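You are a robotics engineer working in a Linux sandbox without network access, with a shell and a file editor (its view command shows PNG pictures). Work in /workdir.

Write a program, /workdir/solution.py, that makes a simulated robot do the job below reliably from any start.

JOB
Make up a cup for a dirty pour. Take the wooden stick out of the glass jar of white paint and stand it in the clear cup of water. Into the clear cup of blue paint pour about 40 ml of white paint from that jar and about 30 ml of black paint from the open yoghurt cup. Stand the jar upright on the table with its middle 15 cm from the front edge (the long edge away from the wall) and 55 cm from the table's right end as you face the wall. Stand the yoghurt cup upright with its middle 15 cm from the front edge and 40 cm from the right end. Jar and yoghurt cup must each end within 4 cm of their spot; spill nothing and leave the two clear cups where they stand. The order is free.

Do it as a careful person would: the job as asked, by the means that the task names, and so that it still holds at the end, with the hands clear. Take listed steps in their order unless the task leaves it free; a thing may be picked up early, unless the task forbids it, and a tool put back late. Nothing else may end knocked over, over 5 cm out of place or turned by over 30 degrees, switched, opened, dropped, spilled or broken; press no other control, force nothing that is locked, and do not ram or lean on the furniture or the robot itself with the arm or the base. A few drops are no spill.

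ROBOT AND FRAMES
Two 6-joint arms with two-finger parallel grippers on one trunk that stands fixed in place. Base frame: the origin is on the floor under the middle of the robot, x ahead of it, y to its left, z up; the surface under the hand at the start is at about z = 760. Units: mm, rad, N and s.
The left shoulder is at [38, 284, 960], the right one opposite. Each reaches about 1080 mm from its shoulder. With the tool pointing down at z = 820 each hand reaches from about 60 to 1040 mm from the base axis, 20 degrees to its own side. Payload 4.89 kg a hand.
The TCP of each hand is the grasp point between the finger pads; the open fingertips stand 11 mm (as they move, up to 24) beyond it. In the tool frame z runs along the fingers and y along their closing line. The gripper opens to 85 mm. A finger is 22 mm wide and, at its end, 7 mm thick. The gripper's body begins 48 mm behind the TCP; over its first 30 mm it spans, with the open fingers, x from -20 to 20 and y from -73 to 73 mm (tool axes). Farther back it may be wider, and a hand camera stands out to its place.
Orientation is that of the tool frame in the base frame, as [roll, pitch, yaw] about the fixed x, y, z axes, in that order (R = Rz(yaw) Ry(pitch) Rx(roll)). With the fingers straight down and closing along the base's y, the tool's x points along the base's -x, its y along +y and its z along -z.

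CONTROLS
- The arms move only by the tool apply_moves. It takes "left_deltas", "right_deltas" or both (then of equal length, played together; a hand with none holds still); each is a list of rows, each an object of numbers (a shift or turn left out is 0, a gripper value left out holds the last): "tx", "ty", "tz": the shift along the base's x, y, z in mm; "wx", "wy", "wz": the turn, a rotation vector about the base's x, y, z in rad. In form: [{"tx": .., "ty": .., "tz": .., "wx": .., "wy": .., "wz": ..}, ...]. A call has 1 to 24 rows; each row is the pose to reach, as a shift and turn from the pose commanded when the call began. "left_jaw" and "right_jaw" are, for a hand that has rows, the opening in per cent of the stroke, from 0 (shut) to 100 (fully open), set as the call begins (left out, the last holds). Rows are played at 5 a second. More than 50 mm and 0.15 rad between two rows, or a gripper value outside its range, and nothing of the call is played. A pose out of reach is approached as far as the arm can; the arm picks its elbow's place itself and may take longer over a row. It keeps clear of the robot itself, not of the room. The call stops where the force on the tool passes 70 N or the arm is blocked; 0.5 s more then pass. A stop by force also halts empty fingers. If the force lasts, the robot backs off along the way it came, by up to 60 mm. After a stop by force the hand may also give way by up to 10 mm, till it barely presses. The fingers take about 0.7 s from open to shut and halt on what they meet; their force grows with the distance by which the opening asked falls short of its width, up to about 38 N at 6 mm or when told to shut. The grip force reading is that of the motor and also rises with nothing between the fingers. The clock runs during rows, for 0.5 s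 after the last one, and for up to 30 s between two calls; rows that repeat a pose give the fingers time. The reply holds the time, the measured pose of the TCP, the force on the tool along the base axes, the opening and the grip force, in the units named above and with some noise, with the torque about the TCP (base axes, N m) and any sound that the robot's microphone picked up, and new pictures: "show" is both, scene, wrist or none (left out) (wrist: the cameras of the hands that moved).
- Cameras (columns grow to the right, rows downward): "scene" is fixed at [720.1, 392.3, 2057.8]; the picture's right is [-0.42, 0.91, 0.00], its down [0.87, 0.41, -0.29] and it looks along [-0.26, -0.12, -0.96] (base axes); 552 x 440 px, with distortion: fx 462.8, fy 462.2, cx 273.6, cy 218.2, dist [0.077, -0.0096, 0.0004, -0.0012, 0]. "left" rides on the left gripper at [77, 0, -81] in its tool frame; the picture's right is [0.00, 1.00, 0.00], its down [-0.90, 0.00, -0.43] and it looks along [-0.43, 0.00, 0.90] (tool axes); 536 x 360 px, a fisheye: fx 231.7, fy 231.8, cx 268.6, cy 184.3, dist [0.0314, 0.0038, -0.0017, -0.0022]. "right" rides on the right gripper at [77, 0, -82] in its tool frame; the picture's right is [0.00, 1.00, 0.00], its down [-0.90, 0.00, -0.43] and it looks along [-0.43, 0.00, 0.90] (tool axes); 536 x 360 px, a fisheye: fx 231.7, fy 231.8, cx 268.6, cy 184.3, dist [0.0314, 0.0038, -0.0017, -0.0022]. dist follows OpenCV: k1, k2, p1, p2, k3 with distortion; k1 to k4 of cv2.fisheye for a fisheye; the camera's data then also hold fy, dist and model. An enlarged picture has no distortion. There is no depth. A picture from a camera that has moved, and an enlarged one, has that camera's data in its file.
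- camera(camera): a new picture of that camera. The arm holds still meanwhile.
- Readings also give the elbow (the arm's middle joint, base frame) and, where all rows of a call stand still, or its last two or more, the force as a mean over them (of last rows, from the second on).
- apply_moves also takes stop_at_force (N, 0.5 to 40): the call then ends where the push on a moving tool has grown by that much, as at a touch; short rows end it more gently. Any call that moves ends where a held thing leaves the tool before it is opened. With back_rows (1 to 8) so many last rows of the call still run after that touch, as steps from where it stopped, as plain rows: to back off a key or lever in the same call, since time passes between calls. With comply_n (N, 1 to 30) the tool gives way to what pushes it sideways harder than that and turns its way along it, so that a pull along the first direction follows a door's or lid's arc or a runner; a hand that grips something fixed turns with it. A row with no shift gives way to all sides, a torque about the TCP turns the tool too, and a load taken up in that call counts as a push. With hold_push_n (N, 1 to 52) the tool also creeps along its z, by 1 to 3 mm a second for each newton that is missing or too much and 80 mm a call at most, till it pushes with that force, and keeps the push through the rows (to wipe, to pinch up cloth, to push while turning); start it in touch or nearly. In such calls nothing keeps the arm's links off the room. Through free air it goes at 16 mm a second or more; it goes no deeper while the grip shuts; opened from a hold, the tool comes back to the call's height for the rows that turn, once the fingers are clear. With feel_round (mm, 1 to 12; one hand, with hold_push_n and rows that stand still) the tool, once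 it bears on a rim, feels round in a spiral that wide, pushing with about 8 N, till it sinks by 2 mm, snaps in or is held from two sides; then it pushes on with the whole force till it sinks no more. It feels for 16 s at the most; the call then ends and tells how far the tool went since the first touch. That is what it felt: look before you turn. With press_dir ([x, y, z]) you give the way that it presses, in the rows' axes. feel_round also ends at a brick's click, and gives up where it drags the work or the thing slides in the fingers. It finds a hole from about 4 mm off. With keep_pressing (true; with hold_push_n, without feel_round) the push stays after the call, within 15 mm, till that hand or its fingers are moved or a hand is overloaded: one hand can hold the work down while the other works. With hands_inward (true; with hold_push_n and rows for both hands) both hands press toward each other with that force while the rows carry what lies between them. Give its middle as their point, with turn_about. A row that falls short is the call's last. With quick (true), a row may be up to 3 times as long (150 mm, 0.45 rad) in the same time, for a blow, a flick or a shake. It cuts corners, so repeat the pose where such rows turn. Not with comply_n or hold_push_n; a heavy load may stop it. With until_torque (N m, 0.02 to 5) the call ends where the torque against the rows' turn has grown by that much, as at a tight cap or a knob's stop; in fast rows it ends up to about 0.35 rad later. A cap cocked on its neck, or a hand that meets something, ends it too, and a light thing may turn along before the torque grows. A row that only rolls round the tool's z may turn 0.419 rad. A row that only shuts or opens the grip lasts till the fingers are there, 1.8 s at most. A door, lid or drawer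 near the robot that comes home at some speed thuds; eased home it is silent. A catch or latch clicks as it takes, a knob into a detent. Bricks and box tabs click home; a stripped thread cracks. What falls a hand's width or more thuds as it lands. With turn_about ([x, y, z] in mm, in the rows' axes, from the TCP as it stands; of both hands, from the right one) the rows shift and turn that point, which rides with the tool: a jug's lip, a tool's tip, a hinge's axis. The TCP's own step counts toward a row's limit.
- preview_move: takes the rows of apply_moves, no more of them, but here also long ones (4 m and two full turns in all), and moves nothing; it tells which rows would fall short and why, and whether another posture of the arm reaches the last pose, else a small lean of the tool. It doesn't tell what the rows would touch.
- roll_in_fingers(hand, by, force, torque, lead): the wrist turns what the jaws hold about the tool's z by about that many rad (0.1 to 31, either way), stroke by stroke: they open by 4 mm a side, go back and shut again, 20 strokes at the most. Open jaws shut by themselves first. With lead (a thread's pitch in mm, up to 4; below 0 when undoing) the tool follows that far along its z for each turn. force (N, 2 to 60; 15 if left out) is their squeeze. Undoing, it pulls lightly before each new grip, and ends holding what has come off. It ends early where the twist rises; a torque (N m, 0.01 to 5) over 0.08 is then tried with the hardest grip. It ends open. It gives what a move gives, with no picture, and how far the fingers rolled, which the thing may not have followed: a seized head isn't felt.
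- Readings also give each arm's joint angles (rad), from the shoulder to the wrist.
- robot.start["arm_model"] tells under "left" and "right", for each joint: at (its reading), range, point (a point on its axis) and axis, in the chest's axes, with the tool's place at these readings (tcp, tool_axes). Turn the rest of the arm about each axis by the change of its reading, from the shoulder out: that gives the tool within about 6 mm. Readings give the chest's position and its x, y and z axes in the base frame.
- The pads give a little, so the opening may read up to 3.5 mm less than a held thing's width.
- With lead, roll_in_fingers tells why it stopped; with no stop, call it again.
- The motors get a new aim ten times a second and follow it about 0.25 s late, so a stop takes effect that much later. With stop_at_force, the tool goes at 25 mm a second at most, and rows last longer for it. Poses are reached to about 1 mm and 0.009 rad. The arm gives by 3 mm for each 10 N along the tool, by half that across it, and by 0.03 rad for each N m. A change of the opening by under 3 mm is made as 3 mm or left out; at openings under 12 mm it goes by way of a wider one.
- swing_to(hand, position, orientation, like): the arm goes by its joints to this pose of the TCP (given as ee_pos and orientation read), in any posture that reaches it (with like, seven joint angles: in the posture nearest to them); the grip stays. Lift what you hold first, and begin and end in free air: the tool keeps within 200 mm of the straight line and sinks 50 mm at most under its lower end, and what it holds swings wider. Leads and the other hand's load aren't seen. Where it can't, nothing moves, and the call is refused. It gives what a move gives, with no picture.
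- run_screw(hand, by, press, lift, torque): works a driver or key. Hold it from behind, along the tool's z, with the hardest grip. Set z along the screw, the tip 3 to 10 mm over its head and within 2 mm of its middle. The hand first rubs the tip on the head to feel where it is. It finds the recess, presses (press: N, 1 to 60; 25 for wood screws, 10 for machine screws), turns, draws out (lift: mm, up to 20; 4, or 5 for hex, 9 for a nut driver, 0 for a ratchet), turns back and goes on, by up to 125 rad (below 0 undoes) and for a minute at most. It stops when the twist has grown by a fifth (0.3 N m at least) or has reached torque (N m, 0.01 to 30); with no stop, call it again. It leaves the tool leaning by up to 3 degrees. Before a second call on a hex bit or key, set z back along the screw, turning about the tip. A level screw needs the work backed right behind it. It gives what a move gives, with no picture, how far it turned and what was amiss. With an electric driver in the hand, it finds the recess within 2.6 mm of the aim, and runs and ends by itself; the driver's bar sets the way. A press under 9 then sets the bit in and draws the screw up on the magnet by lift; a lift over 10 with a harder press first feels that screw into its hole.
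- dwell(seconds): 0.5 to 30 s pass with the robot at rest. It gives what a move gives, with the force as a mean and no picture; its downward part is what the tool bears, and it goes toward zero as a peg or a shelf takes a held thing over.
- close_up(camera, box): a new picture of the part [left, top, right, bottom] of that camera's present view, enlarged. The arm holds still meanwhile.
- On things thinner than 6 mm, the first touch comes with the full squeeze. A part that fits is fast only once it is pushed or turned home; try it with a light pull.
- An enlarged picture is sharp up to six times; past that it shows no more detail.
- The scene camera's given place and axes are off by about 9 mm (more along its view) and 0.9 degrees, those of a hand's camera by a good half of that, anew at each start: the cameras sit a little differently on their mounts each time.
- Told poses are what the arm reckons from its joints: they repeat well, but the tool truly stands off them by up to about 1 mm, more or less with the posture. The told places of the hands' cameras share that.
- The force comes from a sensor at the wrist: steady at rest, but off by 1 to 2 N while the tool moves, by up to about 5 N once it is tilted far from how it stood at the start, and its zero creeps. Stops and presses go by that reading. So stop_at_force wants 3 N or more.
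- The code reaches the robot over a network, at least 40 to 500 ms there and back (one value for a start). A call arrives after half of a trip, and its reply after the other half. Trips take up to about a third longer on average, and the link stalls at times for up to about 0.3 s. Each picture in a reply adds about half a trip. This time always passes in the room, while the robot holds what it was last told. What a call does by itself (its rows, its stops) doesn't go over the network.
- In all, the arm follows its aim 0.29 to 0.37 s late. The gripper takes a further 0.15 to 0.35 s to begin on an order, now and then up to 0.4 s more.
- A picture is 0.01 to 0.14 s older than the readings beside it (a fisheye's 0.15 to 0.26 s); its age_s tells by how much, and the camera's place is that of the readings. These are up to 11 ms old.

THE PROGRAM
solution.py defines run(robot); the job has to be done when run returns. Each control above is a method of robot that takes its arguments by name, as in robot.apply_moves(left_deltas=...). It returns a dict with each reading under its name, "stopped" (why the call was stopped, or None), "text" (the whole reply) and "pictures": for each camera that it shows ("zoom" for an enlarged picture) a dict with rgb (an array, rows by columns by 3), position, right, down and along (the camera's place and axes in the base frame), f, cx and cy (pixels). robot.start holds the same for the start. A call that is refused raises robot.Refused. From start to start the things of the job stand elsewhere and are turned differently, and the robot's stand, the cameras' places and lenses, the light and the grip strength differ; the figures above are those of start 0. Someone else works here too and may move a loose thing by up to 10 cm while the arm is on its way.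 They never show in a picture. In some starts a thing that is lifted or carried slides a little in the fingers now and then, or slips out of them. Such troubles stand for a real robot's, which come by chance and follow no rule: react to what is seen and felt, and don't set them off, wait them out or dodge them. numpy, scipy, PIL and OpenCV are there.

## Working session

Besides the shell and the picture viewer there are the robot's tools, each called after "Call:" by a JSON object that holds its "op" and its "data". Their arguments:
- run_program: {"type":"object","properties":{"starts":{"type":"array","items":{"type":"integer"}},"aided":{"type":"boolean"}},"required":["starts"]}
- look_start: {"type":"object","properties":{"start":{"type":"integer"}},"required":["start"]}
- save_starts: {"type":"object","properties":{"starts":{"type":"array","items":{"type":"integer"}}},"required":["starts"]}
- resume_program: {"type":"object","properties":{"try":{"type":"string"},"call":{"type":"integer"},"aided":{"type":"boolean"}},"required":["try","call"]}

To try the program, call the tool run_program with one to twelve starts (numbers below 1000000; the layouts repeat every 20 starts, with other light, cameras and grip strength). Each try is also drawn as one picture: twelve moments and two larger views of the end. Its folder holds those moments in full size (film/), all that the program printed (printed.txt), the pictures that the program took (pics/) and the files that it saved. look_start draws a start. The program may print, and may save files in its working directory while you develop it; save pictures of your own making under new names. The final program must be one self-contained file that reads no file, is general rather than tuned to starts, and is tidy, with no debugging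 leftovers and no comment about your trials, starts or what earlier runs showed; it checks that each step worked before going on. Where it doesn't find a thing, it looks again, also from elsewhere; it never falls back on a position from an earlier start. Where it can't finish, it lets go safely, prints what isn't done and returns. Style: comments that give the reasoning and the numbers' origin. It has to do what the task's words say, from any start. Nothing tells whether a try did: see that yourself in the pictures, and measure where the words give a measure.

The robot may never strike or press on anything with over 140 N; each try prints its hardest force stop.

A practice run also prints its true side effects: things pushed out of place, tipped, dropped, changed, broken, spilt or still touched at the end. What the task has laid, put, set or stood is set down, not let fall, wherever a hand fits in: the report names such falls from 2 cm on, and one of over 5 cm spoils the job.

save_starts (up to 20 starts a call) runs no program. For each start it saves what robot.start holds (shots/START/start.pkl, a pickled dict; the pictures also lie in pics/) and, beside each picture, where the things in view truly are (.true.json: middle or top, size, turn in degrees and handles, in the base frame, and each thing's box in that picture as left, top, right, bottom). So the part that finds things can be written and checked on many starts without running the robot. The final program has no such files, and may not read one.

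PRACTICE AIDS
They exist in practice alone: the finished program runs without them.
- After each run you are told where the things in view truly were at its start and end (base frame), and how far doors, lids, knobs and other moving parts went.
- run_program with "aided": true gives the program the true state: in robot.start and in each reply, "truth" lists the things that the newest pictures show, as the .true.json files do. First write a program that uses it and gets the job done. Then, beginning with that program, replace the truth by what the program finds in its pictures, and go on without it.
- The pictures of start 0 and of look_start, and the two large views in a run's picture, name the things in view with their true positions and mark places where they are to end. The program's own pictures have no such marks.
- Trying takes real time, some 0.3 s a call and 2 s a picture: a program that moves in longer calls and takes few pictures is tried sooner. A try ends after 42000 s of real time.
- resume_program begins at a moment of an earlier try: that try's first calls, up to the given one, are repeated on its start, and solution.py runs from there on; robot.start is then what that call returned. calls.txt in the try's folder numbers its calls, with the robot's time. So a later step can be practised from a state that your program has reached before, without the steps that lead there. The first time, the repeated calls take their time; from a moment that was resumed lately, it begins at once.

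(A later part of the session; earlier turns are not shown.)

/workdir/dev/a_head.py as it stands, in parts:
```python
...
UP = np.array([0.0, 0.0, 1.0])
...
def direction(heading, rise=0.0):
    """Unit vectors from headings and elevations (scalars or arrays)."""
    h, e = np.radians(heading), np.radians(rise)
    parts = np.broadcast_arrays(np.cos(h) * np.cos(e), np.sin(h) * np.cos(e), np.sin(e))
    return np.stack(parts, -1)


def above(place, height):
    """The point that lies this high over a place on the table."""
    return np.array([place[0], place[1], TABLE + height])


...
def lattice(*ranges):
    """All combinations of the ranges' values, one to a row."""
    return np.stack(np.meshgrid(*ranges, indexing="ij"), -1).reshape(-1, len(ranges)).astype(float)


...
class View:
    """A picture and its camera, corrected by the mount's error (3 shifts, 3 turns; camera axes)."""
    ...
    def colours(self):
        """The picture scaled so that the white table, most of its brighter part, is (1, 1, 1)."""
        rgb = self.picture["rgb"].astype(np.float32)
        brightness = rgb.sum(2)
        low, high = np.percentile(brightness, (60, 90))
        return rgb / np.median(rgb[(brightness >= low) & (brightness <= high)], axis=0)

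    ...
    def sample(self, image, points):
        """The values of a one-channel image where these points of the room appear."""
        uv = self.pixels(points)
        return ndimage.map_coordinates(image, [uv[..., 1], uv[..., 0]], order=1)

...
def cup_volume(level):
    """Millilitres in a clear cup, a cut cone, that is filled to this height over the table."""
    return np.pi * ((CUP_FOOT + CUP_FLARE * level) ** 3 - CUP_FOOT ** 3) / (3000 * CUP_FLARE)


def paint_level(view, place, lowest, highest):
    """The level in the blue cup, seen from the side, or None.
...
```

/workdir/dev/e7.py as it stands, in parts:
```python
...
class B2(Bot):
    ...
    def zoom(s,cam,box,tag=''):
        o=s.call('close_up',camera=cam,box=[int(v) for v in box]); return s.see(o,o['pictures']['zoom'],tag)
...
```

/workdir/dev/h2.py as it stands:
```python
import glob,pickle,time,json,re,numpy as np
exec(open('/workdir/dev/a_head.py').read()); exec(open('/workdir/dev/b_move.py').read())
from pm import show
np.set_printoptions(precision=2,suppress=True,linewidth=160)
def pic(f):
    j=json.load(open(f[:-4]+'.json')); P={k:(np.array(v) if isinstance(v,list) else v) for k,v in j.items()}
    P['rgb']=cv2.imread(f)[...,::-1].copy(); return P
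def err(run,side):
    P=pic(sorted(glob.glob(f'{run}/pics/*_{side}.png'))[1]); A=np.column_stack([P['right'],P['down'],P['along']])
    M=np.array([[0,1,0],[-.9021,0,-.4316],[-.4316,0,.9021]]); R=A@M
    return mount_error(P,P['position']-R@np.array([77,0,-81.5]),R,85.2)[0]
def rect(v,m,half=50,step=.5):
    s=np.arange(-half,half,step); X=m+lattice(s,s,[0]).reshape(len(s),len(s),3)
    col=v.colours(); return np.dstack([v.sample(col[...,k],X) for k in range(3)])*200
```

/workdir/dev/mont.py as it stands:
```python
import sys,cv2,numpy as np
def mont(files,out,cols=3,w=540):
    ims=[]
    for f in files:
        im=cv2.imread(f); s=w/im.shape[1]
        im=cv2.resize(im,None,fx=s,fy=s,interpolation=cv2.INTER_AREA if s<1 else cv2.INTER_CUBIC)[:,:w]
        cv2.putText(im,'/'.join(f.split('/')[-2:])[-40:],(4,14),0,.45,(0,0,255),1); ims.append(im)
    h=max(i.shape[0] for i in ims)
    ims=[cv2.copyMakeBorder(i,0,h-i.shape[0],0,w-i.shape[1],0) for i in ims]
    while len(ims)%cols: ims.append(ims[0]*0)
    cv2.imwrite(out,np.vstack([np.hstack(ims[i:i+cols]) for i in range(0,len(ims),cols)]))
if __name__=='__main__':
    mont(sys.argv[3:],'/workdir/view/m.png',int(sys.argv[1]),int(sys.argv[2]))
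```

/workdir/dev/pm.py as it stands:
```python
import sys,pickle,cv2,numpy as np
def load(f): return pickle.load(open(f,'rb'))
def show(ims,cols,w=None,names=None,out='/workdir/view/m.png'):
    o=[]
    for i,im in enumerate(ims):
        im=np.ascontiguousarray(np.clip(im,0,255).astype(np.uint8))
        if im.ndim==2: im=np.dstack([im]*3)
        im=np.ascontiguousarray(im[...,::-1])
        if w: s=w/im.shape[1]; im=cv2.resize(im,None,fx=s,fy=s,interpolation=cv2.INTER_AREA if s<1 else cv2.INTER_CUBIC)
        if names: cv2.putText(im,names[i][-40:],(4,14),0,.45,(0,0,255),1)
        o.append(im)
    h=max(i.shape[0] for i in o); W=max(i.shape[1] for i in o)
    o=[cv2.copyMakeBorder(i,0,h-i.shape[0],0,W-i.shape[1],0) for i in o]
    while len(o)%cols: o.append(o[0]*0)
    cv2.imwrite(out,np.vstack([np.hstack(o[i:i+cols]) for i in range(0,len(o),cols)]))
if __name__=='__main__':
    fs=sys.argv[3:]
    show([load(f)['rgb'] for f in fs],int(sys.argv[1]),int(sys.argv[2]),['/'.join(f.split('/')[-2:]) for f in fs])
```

```bash
cd /workdir && for s in 18 30; do echo "=== $s"; sed -n '/^pour/,$p' runs/012_start$s/dbg.txt | cut -c1-110 | head -52; done; python3 - <<'EOF'
import sys; sys.path.insert(0,'/workdir/dev')
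import cv2,glob
from pm import show
ims=[];N=[]
for s in (18,30):
    Z=sorted(glob.glob(f'/workdir/runs/012_start{s}/pics/*zoom.png')); print([z[-12:-9] for z in Z][28:])
EOF
```

```text
=== 18
pour 65 110
hold [-1.2  0.1 -1.6] 0.6 64.4 total -0.4 -1.6 pitch 49.8
here cup of blue paint [-0.3 -0.9] 0.51
hold [-0.3 -0.6 -0. ] 0.55 64.4 total -1.1 -1.7 pitch 50.9
ready [ 0.2 -0.5] 0.82
still cup of blue paint [-0.1  0.2] 0.86
level 34.39999999999992
  t 138.6 tilt 63.0 level 35.80 ml 3.7 flow 2.6 op 64.4
  t 139.8 tilt 64.5 level 36.90 ml 6.6 flow 2.4 op 64.4
  t 141.1 tilt 66.0 level 38.30 ml 10.4 flow 2.9 op 64.4
  t 142.3 tilt 67.5 level 41.50 ml 19.2 flow 7.3 op 64.4
  t 143.6 tilt 68.3 level 43.20 ml 24.0 flow 3.7 op 64.4
  t 144.8 tilt 69.8 level 44.50 ml 27.7 flow 3.1 op 64.4
  t 146.1 tilt 71.0 level 46.70 ml 34.1 flow 4.9 op 64.4
  t 147.6 tilt 71.0 level 45.90 ml 31.7 flow 0.0 op 64.4
  t 148.8 tilt 72.5 level 48.20 ml 38.5 flow 5.6 op 64.4
  settled 49.7000000000015 42.96727545751277
approach (70, np.float64(50.90908524530013)) 112.77811156628974
hold [0.4 0.6 0.3] 0.55 64.4 total -0.4 -1.4 pitch 49.7
STOP 172.2 [526.2  -1.9 812.8] stopped in row 12 (right hand): the force on the tool changed by as much as was
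touch True [ 0.4  0.1 -1.3]
close jar [525.4   0.4] 0.61
close yoghurt cup [970.1  53.1] 0.92
flats [np.float64(58.891716538048875), np.float64(58.313420328542286)] 58.60256843329559
approach (np.float64(56.60256843329559), 49) 258.02716795973606
still yoghurt cup [-0.4 -0.8] 0.98
at [-0.1 -0.5 -0.1] 0.77
grip 61.6 13.1
pour 65 110
hold [-0.6  0.  -5.2] 0.77 61.6 total -0.3 -5.2 pitch 49
here cup of blue paint [0.8 1.3] 0.69
hold [-0.1  0.8  0.9] 0.77 61.6 total 0.4 -4.3 pitch 49
ready [ 0.5 -0.6] 0.81
still cup of blue paint [-0.2  0.1] 0.81
level 49.19999999999986
approach (70, 49) 33.13883815130822
hold [0.  0.4 0.6] 0.75 61.6 total 0.7 -3.6 pitch 49
STOP 264.8 [ 527.3 -148.7  811.6] stopped in row 12 (right hand): the force on the tool changed by as much as 
touch True [ 0.4  0.5 -2.3]
close cup of blue paint [ 655.  -213.3] 0.67
close yoghurt cup [ 525.8 -151. ] 0.89
flats [np.float64(69.03424470725113), np.float64(71.58309754182741)] 70.30867112453927
approach (np.float64(68.30867112453927), 49) 32.69018831858273
still yoghurt cup [-0.1 -0.9] 0.95
at [-0.8 -1.  -2. ] 0.77
grip 61.6 12.8
pour 65 110
hold [ 0.2  0.5 -3.9] 0.77 61.6 total 0.5 -3.9 pitch 49
here cup of blue paint [0.4 1.7] 0.67
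hold [-0.4 -0.  -0.5] 0.77 61.6 total 0.3 -4.4 pitch 49
ready [-0.1 -0.5] 0.83
still cup of blue paint [-0.2 -0.9] 0.82
=== 30
pour 65 110
hold [ 0.1  0.5 -0.8] 0.6 64.4 total 0.5 -0.8 pitch 49.0
here cup of blue paint [0.6 0.2] 0.5
hold [-0.5 -0.4 -0.8] 0.56 64.4 total -0.0 -1.6 pitch 49.0
ready [ 0.3 -0.9] 0.73
still cup of blue paint [-0.2  0.2] 0.7
level 30.99999999999993
  t 149.4 tilt 67.5 level 31.40 ml 1.0 flow 0.7 op 64.4
  t 150.8 tilt 69.0 level 32.70 ml 4.3 flow 2.4 op 64.4
  t 152.2 tilt 70.5 level 34.40 ml 8.8 flow 3.2 op 64.4
  t 153.5 tilt 72.0 level 35.20 ml 10.9 flow 1.6 op 64.4
  t 154.9 tilt 73.5 level 39.00 ml 21.1 flow 7.3 op 64.4
  t 156.7 tilt 74.0 level 40.30 ml 24.6 flow 2.0 op 64.4
  t 158.1 tilt 75.5 level 41.50 ml 28.0 flow 2.4 op 64.4
  t 159.4 tilt 77.0 level 42.90 ml 31.9 flow 3.0 op 64.4
  t 160.8 tilt 77.4 level 44.00 ml 35.0 flow 2.2 op 64.4
  t 162.2 tilt 77.7 level 45.40 ml 39.1 flow 2.9 op 64.4
  t 163.6 tilt 77.7 level 46.20 ml 41.4 flow 1.7 op 64.4
  settled 46.60000000000173 42.553101379417484
approach (70, np.float64(49.02486322671159)) 133.81914771878164
hold [ 0.2  0.  -0.7] 0.52 64.4 total 0.1 -2.2 pitch 49.0
STOP 187.6 [474.3  -1.5 813. ] stopped in row 11 (right hand): the force on the tool changed by as much as was
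touch True [ 0.2  0.2 -2. ]
close jar [474.3   0.5] 0.74
close yoghurt cup [920.9  52.3] 0.96
flats [np.float64(59.51500649883476), np.float64(59.342784468220906)] 59.42889548352783
approach (np.float64(57.42889548352783), 49) 180.83000415504958
still yoghurt cup [-0.2 -0.4] 0.99
at [ 0.5 -0.7  0.8] 0.77
grip 62.0 16.2
pour 65 110
hold [-0.6  0.3 -4. ] 0.77 62.0 total 0.1 -4.0 pitch 49
here cup of blue paint [1.  3.4] 0.68
hold [ 0.3 -0.7  0.9] 0.77 62.0 total -0.5 -3.1 pitch 49
ready [ 0.3 -2.1] 0.87
still cup of blue paint [-0.6 -0.3] 0.83
level 46.89999999999987
approach (70, 49) 91.79757259214472
hold [0.1 1.1 0.2] 0.77 62.0 total 0.6 -2.9 pitch 49
STOP 298.1 [ 474.9 -149.1  811.1] stopped in row 11 (right hand): the force on the tool changed by as much as 
touch True [ 0.2 -0.4 -2. ]
close cup of blue paint [ 671.3 -161.9] 0.19
close cup of blue paint [ 676.  -166.4] 0.21
survey [('cup of blue paint', None, 0.0)]
['141', '143', '145', '147', '148', '150', '153', '156', '205', '206', '208', '209', '212', '214', '216', '218', '220', '222', '224', '226', '229', '231', '233', '235', '237', '239', '241', '243', '245', '247', '248', '297', '298', '344', '345', '391', '392', '438', '439', '484', '485', '486', '487', '490', '492', '494', '496', '499', '501', '503', '505', '507', '509', '511', '513', '515', '517', '519', '521', '523', '525', '527', '528']
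['143', '145', '147', '150', '152', '153', '155', '157', '159', '161', '164', '166', '169', '217', '218', '219', '220', '223', '226', '228', '230', '232', '234', '236', '238', '240', '242', '244', '247', '249', '251', '253', '255', '257', '259', '261', '263', '265', '268', '270', '272', '274', '276', '278', '279']
```

```bash
cd /workdir && A=runs/012_start18/pics; B=runs/012_start30/pics; python3 dev/mont.py 5 300 $A/{241,243,245,247,297}_zoom.png $A/{344,438,484,525,528}_zoom.png $B/{270,272,274,276,279}_zoom.png && cp view/m.png view/m1.png && ls $B/*_right.png | tail -16 | xargs -n1 basename | tr '\n' ' '; python3 dev/mont.py 2 700 $(ls $B/*_right.png | tail -14 | head -4)
```

```text
216_right.png 287_right.png 296_right.png 298_right.png 300_right.png 302_right.png 304_right.png 307_right.png 309_right.png 311_right.png 313_right.png 315_right.png 317_right.png 320_right.png 322_right.png 324_right.png 
```

View /workdir/view/m1.png

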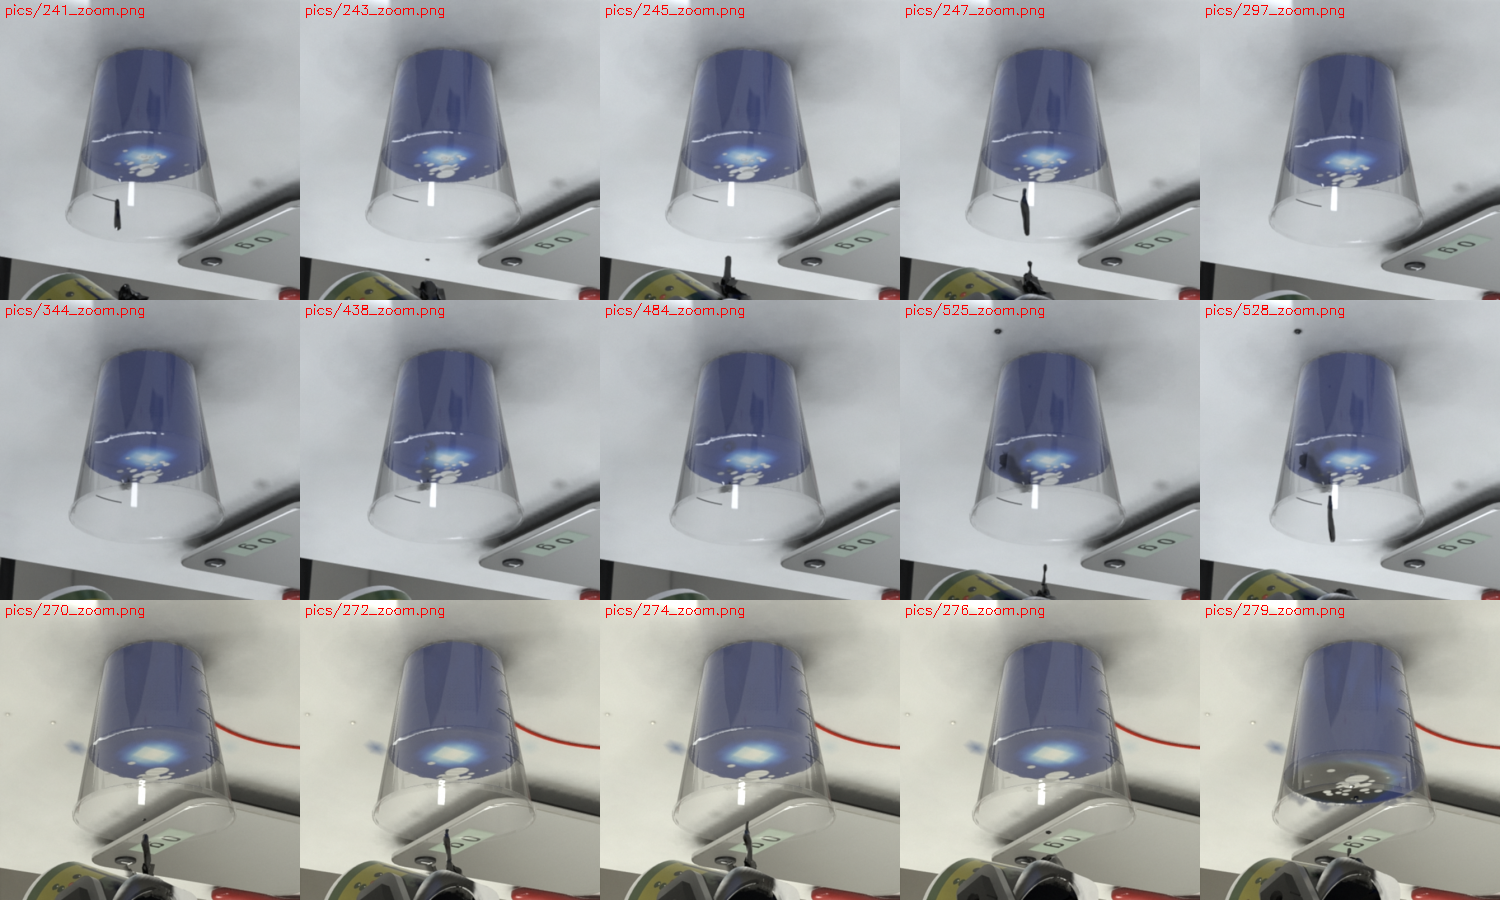

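View /workdir/view/m.png

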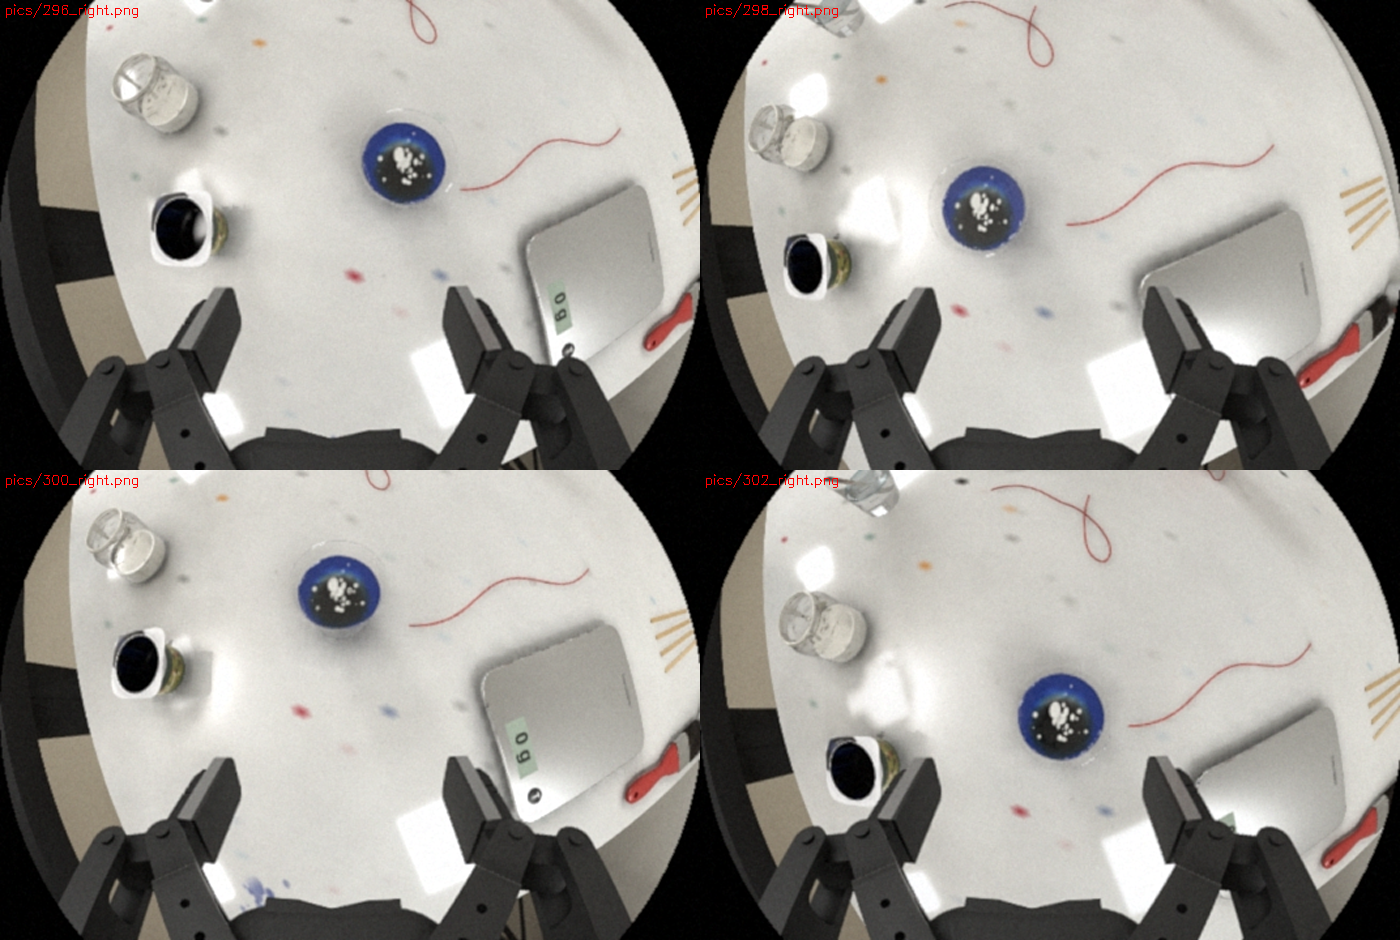

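```bash
cd /workdir && B=runs/012_start30/pics; python3 dev/mont.py 5 330 $B/{217,249,251,253,255,257,259,261,263,265,268,272,276,278,279}_zoom.png; sed -n '/^level 4/,/^approach/p' runs/012_start17/dbg.txt runs/012_start24/dbg.txt | cut -c1-70
```

```text
level 47.199999999999875
  t 251.8 tilt 64.5 level 55.40 ml 25.0 flow 21.0 op 61.6
  settled 55.70000000000106 25.901993721643308
approach (70, 42) 35.62655656494735
level 48.29999999999987
  t 296.9 tilt 67.5 level 54.50 ml 18.9 flow 10.8 op 61.7
  t 299.1 tilt 67.5 level 54.70 ml 19.5 flow 0.3 op 61.7
  t 300.8 tilt 69.0 level 55.30 ml 21.4 flow 1.1 op 61.7
  t 302.5 tilt 70.5 level 56.00 ml 23.6 flow 1.3 op 61.7
  t 304.2 tilt 72.0 level 56.10 ml 23.9 flow 0.2 op 61.7
  t 305.9 tilt 73.5 level 57.00 ml 26.8 flow 1.7 op 61.7
  t 307.5 tilt 73.8 level 57.20 ml 27.4 flow 0.4 op 61.7
  t 309.2 tilt 74.9 level 57.20 ml 27.4 flow 0.0 op 61.7
  t 310.8 tilt 76.2 level 57.30 ml 27.7 flow 0.2 op 61.7
  t 312.5 tilt 77.4 level 57.90 ml 29.7 flow 1.1 op 61.7
  settled 58.50000000000155 31.60368567562263
approach (70, 49) 37.074605952066264
```

View /workdir/view/m.png

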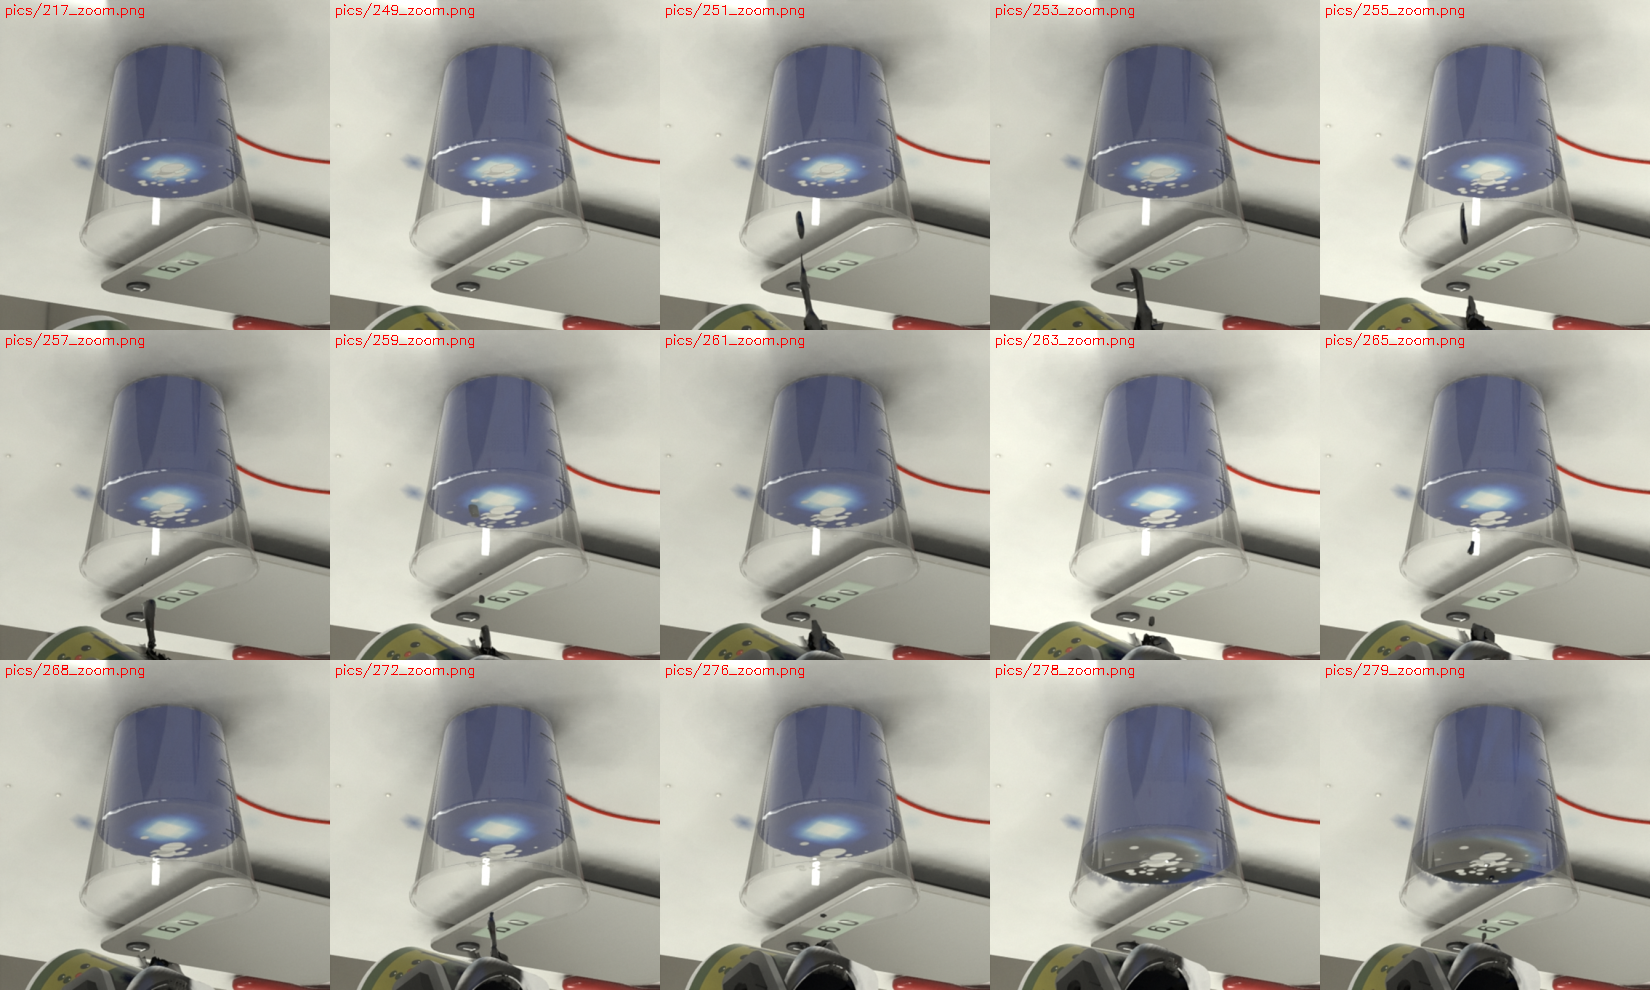

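```bash
cd /workdir/dev && head -c 900 ../runs/012_start30/calls.txt && cat > t15.py <<'EOF'
from h2 import *
RUNS={'011_start12':(583,-223),'011_start13':(620,-272),'011_start14':(609,-220),'011_start15':(546,-280),'012_start17':(660,-157),'012_start18':(655,-215),'012_start24':(615,-204),'012_start30':(670,-172)}
def seqs(run):
    fs=sorted(glob.glob(f'/workdir/runs/{run}/pics/*zoom.png')); n=np.array([int(f[-12:-9]) for f in fs])
    cut=np.r_[0,np.where(np.diff(n)>20)[0]+1,len(n)]
    return [fs[a:b] for a,b in zip(cut[:-1],cut[1:])]
if __name__=='__main__':
  for which in (0,1):
    rows=[]
    for run,c in RUNS.items():
        e=err('/workdir/runs/'+run,'left'); S=seqs(run)[which]; c=np.array(c,float); strip=[]
        for k,f in enumerate(S):
            v=View(pic(f),e); col=v.colours()
            side=direction(np.degrees(np.arctan2(*(c-v.position[:2])[::-1]))-90)
            u=np.arange(-24,12,1.); z=np.arange(125,28,-.6)
            P=above(c,0)+u[None,:,None]*-side+z[:,None,None]*UP
            P=above(c,0)+(u[None,:,None]+6)*side+z[:,None,None]*UP
            strip.append(np.dstack([v.sample(col[...,j],P) for j in range(3)])*220)
        a=(16 if which==0 else 11)+3
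        strip=(strip+[strip[0]*0]*60)[a+(4 if which==0 else 0):][:26]
        rows.append(np.hstack([cv2.resize(s,(60,162)) for s in strip]))
    show([np.vstack(rows)],1,out=f'/workdir/view/m{which}.png')
EOF
python3 t15.py
```

```text
1 1.8 s apply_moves
2 2.0 s camera
3 4.4 s apply_moves
4 4.6 s camera
5 8.0 s apply_moves
6 11.8 s apply_moves
7 12.1 s camera
8 15.5 s apply_moves
9 15.8 s camera
10 19.1 s apply_moves
11 19.3 s camera
12 22.8 s apply_moves
13 23.0 s camera
14 25.7 s apply_moves
15 26.0 s camera
16 27.7 s apply_moves
17 27.9 s camera
18 30.0 s apply_moves
19 30.2 s camera
20 32.0 s apply_moves
21 32.2 s camera
22 36.4 s apply_moves
23 36.6 s camera
24 38.8 s apply_moves
25 41.9 s apply_moves
26 45.1 s apply_moves
27 48.6 s apply_moves
28 48.8 s camera
29 50.2 s apply_moves
30 52.7 s apply_moves
31 55.4 s apply_moves
32 56.6 s apply_moves
33 59.3 s apply_moves
34 61.9 s apply_moves
35 64.0 s apply_moves
36 67.1 s apply_moves
37 70.8 s apply_moves
38 71.0 s camera
39 72.7 s apply_moves
40 72.9 s camera
41 75.3 s apply_moves
42 75.5 s camera
43 77.3 s apply_moves
44 77.5 s camera
45 78.0 s preview_move
46 
```

View /workdir/view/m1.png

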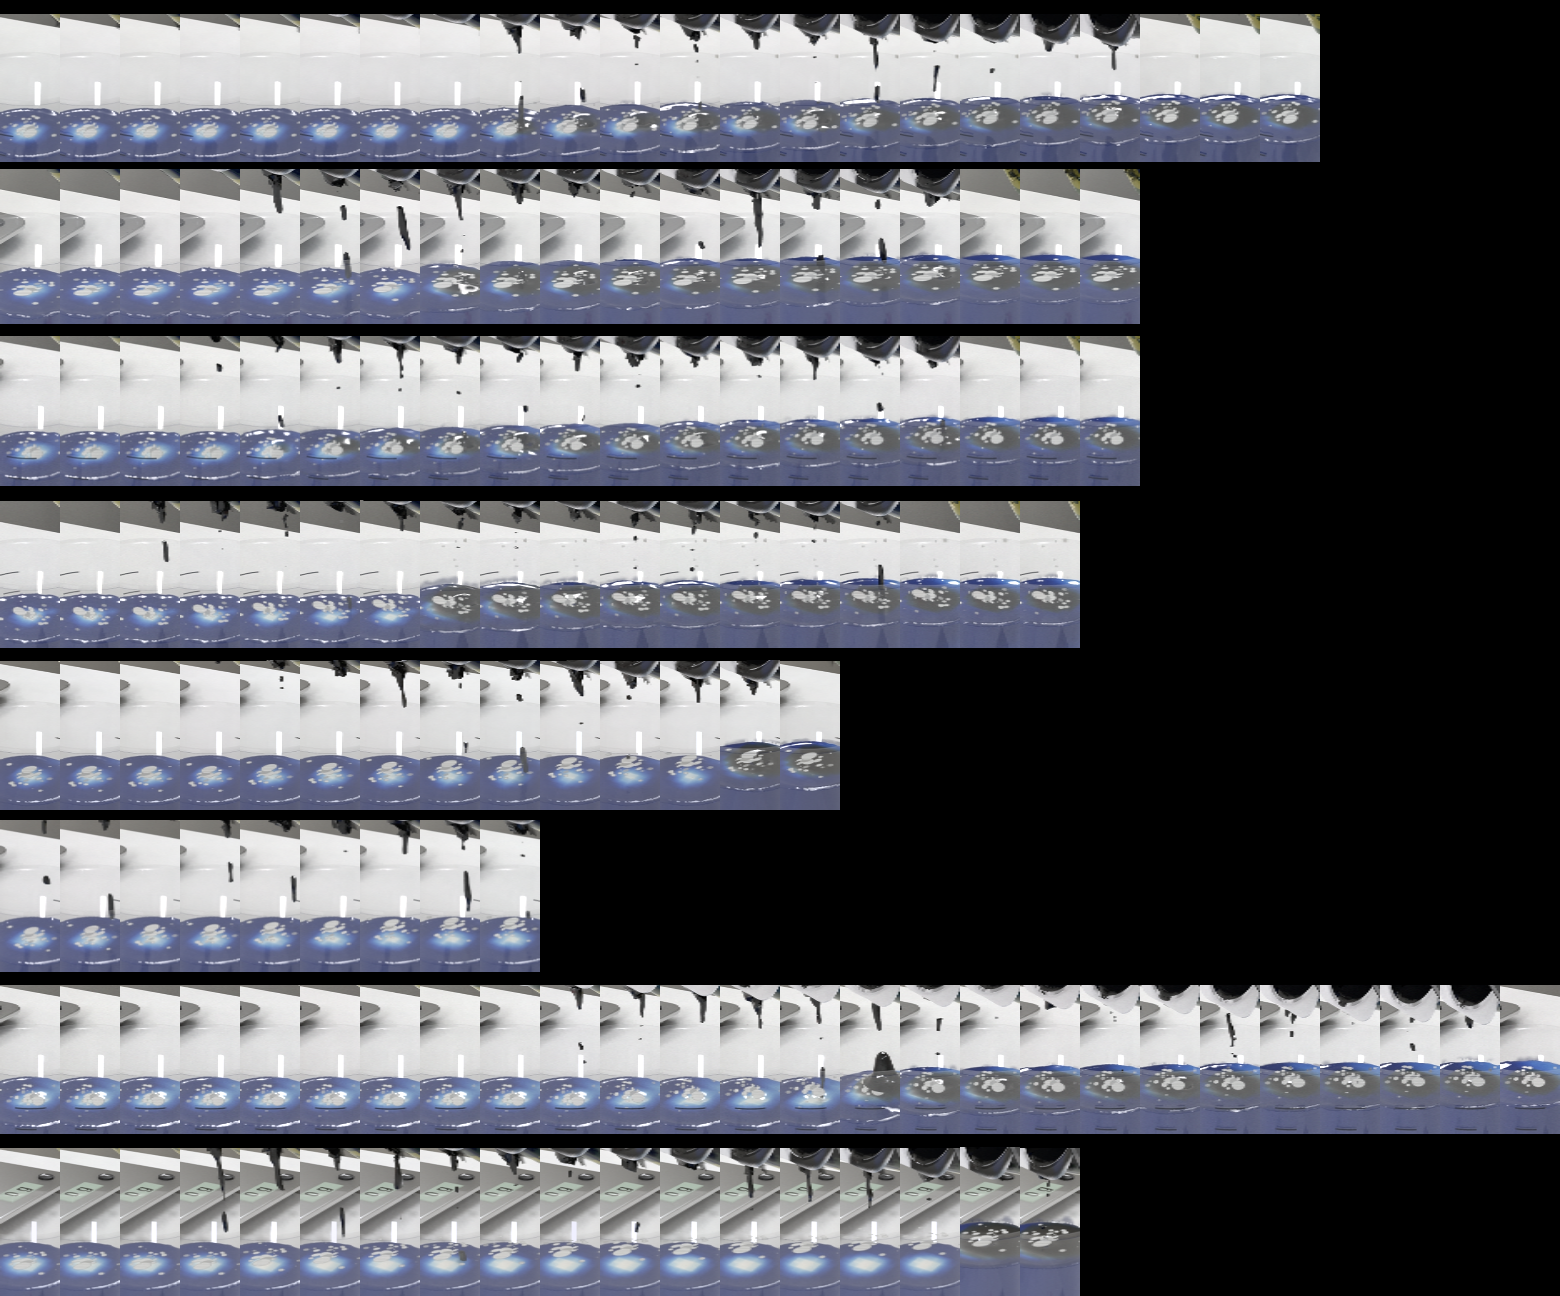

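View /workdir/view/m0.png

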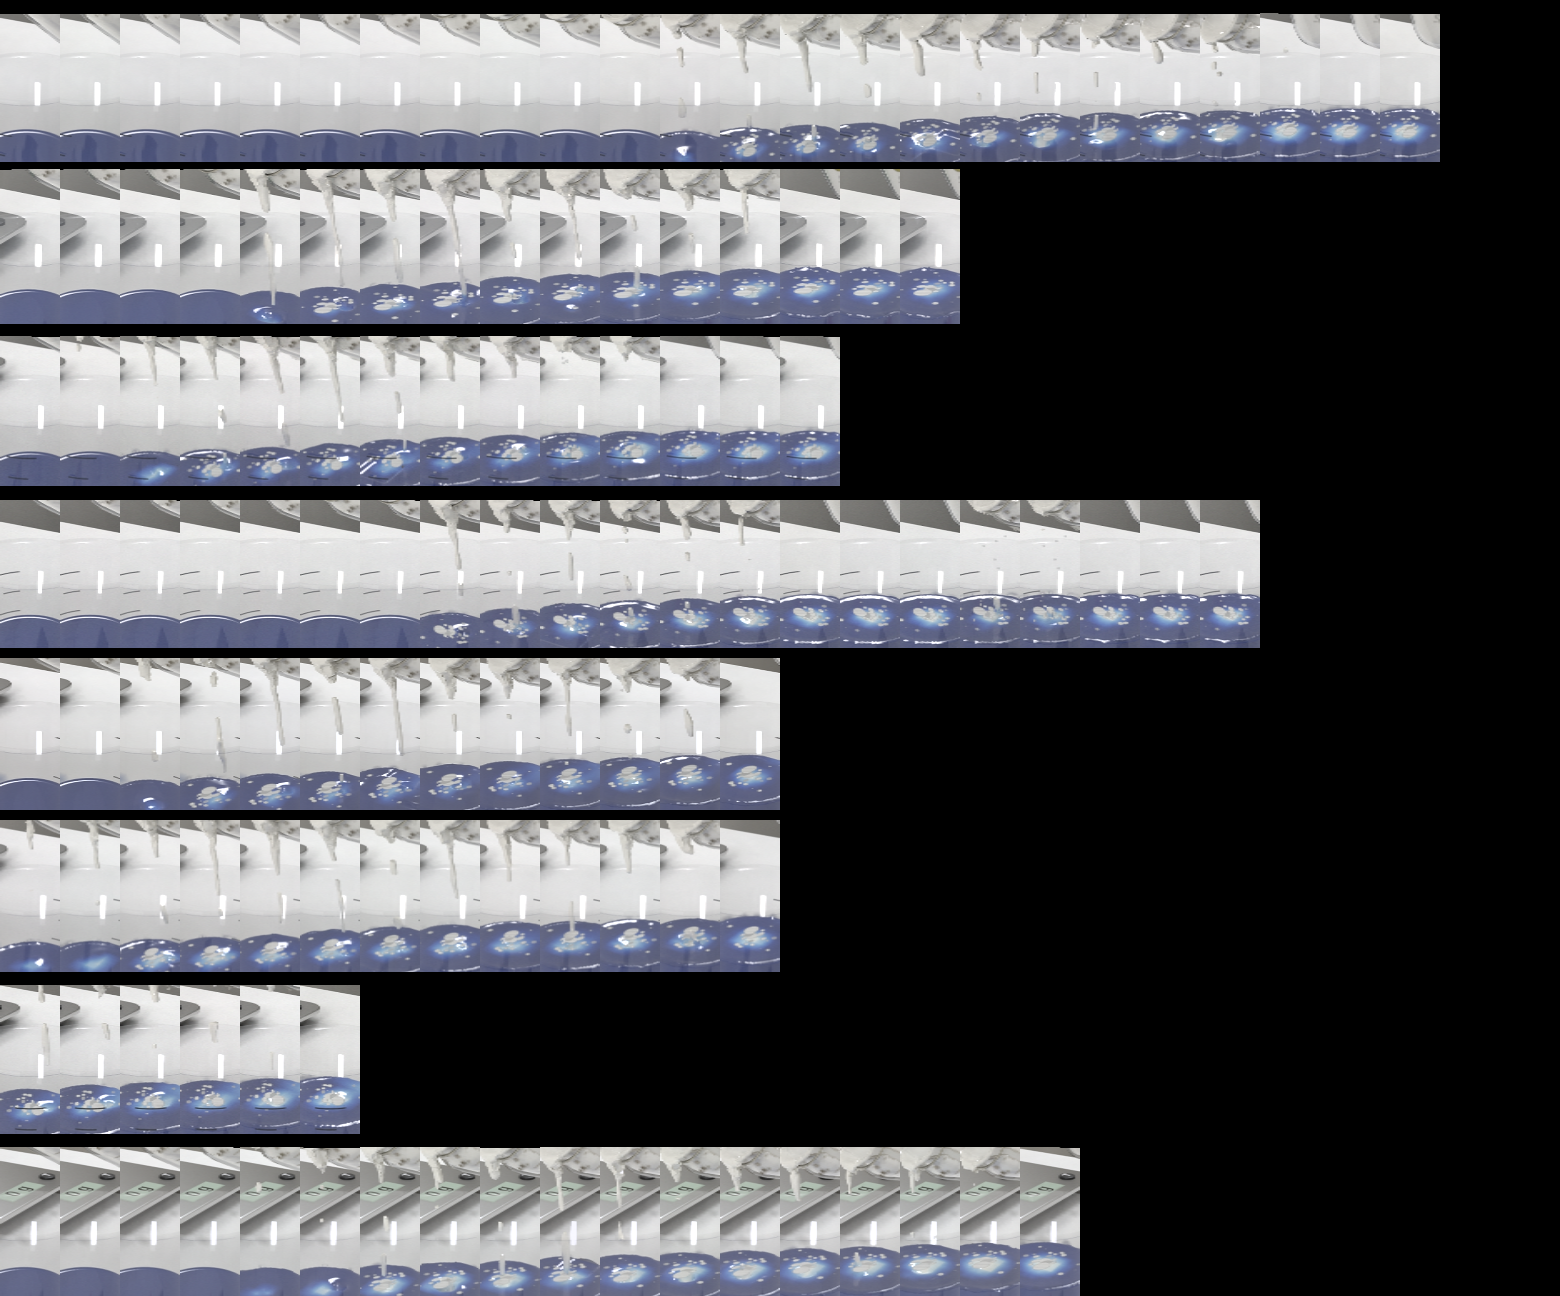

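```bash
cd /workdir/dev && cat > t16.py <<'EOF'
from t15 import *
def top(v,c,L,img,half=30,step=.4):
    s=np.arange(-half,half,step); g=lattice(s,s).reshape(len(s),len(s),2)
    h=np.degrees(np.arctan2(*(c-v.position[:2])[::-1]))
    return v.sample(img,above(c,L)-g[...,:1]*direction(h)+g[...,1:]*direction(h-90)),np.linalg.norm(g,axis=-1)
ims=[]
for run,c in RUNS.items():
    e=err('/workdir/runs/'+run,'left'); S=seqs(run)[1]; c=np.array(c,float)
    V=[View(pic(f),e) for f in S]; L0=paint_level(V[0],c,12,75)
    def feat(v):
        r=np.log(v.colours()[...,0]+.1); return cv2.GaussianBlur(r,(0,0),1)-cv2.GaussianBlur(r,(0,0),5)
    ref,rad=top(V[0],c,L0,feat(V[0])); m=rad<22; ref=ref[m]-ref[m].mean(); out=[]
    for k,v in enumerate(V):
        if k<13: continue
        F=feat(v); Ls=L0+np.arange(-1,15,.1)
        sc=[np.corrcoef(top(v,c,L,F)[0][m],ref)[0,1] for L in Ls]; L=Ls[np.argmax(sc)]
        w=paint_level(v,c,L0-3,L0+16)
        out.append(f'{cup_volume(L)-cup_volume(L0):.0f}/{(cup_volume(w)-cup_volume(L0)) if w else -99:.0f}({max(sc)*10:.0f})')
    print(run,round(L0,1),*out)
    for v,l in ((V[0],L0),(V[-1],w or L)):
        col=v.colours(); ims.append(np.dstack([top(v,c,l,col[...,j],34,.25)[0] for j in range(3)])*220)
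show(ims,6,w=250)
EOF
python3 t16.py
```

```text
011_start12 46.6 -0/-1(10) -0/-1(10) -0/-1(10) 0/-1(10) -0/-1(10) 0/-0(10) 0/-1(10) -1/-1(10) -0/-1(10) 4/-99(6) 7/5(6) 10/7(5) 13/5(6) 15/12(8) 15/14(7) 19/11(7) 22/18(6) 25/20(7) 25/22(7) 28/23(6) 28/20(8) 25/25(8) 25/25(8)
011_start13 47.6 0/0(10) 0/0(10) 0/0(10) 0/0(10) 0/0(10) 0/0(10) 3/1(10) 6/0(9) 14/-99(6) 14/14(8) 15/15(8) 19/17(8) 19/18(8) 22/19(8) 25/22(8) 25/23(8) 28/25(7) 28/26(8) 26/26(8) 26/26(9)
011_start14 47.5 -0/-0(10) 0/0(10) -0/-0(10) 0/0(10) -0/-0(10) 0/3(7) 7/4(6) 9/7(6) 9/7(6) 14/11(5) 16/14(6) 19/15(6) 21/19(6) 21/22(5) 26/23(7) 26/23(7) 29/27(6) 29/27(7) 27/27(7) 27/27(7)
011_start15 47.0 0/0(10) 0/0(10) 0/0(10) 0/0(10) 4/0(9) 8/0(7) 11/0(7) 14/0(6) 20/18(7) 23/16(7) 23/22(6) 26/24(7) 26/20(8) 30/26(7) 30/28(6) 30/30(6) 33/30(7) 30/30(7) 30/30(8)
012_start17 47.3 -0/-1(10) -0/-0(10) -0/-0(10) -0/-0(10) -0/-0(10) 3/0(10) 5/0(9) 7/-0(9) 10/-0(8) 11/-0(8) 16/0(7) 17/-0(6) 20/0(5) 27/25(5) 25/26(7)
012_start18 47.8 0/0(10) 0/-0(10) 2/0(10) 5/0(9) 5/0(9) 9/-0(8) 12/0(7) 14/0(7) 17/0(6) 17/0(6)
012_start24 49.0 0/0(10) 0/0(10) 0/-0(10) 0/0(10) 0/-0(10) 0/0(10) 0/0(10) -0/-0(10) 0/0(10) 0/-0(10) 0/-0(10) 6/0(6) 9/-0(5) 12/-1(4) 0/-0(4) 19/-99(4) 24/19(7) 26/20(6) 26/22(6) 26/24(6) 30/25(6) 30/27(6) 35/28(6) 34/28(6) 37/28(6) 37/30(6) 35/31(6)Traceback (most recent call last):
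  File "/workdir/dev/t16.py", line 12, in <module>
    ref,rad=top(V[0],c,L0,feat(V[0])); m=rad<22; ref=ref[m]-ref[m].mean(); out=[]
            ~~~^^^^^^^^^^^^^^^^^^^^^^
  File "/workdir/dev/t16.py", line 5, in top
    return v.sample(img,above(c,L)-g[...,:1]*direction(h)+g[...,1:]*direction(h-90)),np.linalg.norm(g,axis=-1)
                        ~~~~~^^^^^
  File "<string>", line 50, in above
TypeError: unsupported operand type(s) for +: 'float' and 'NoneType'
```

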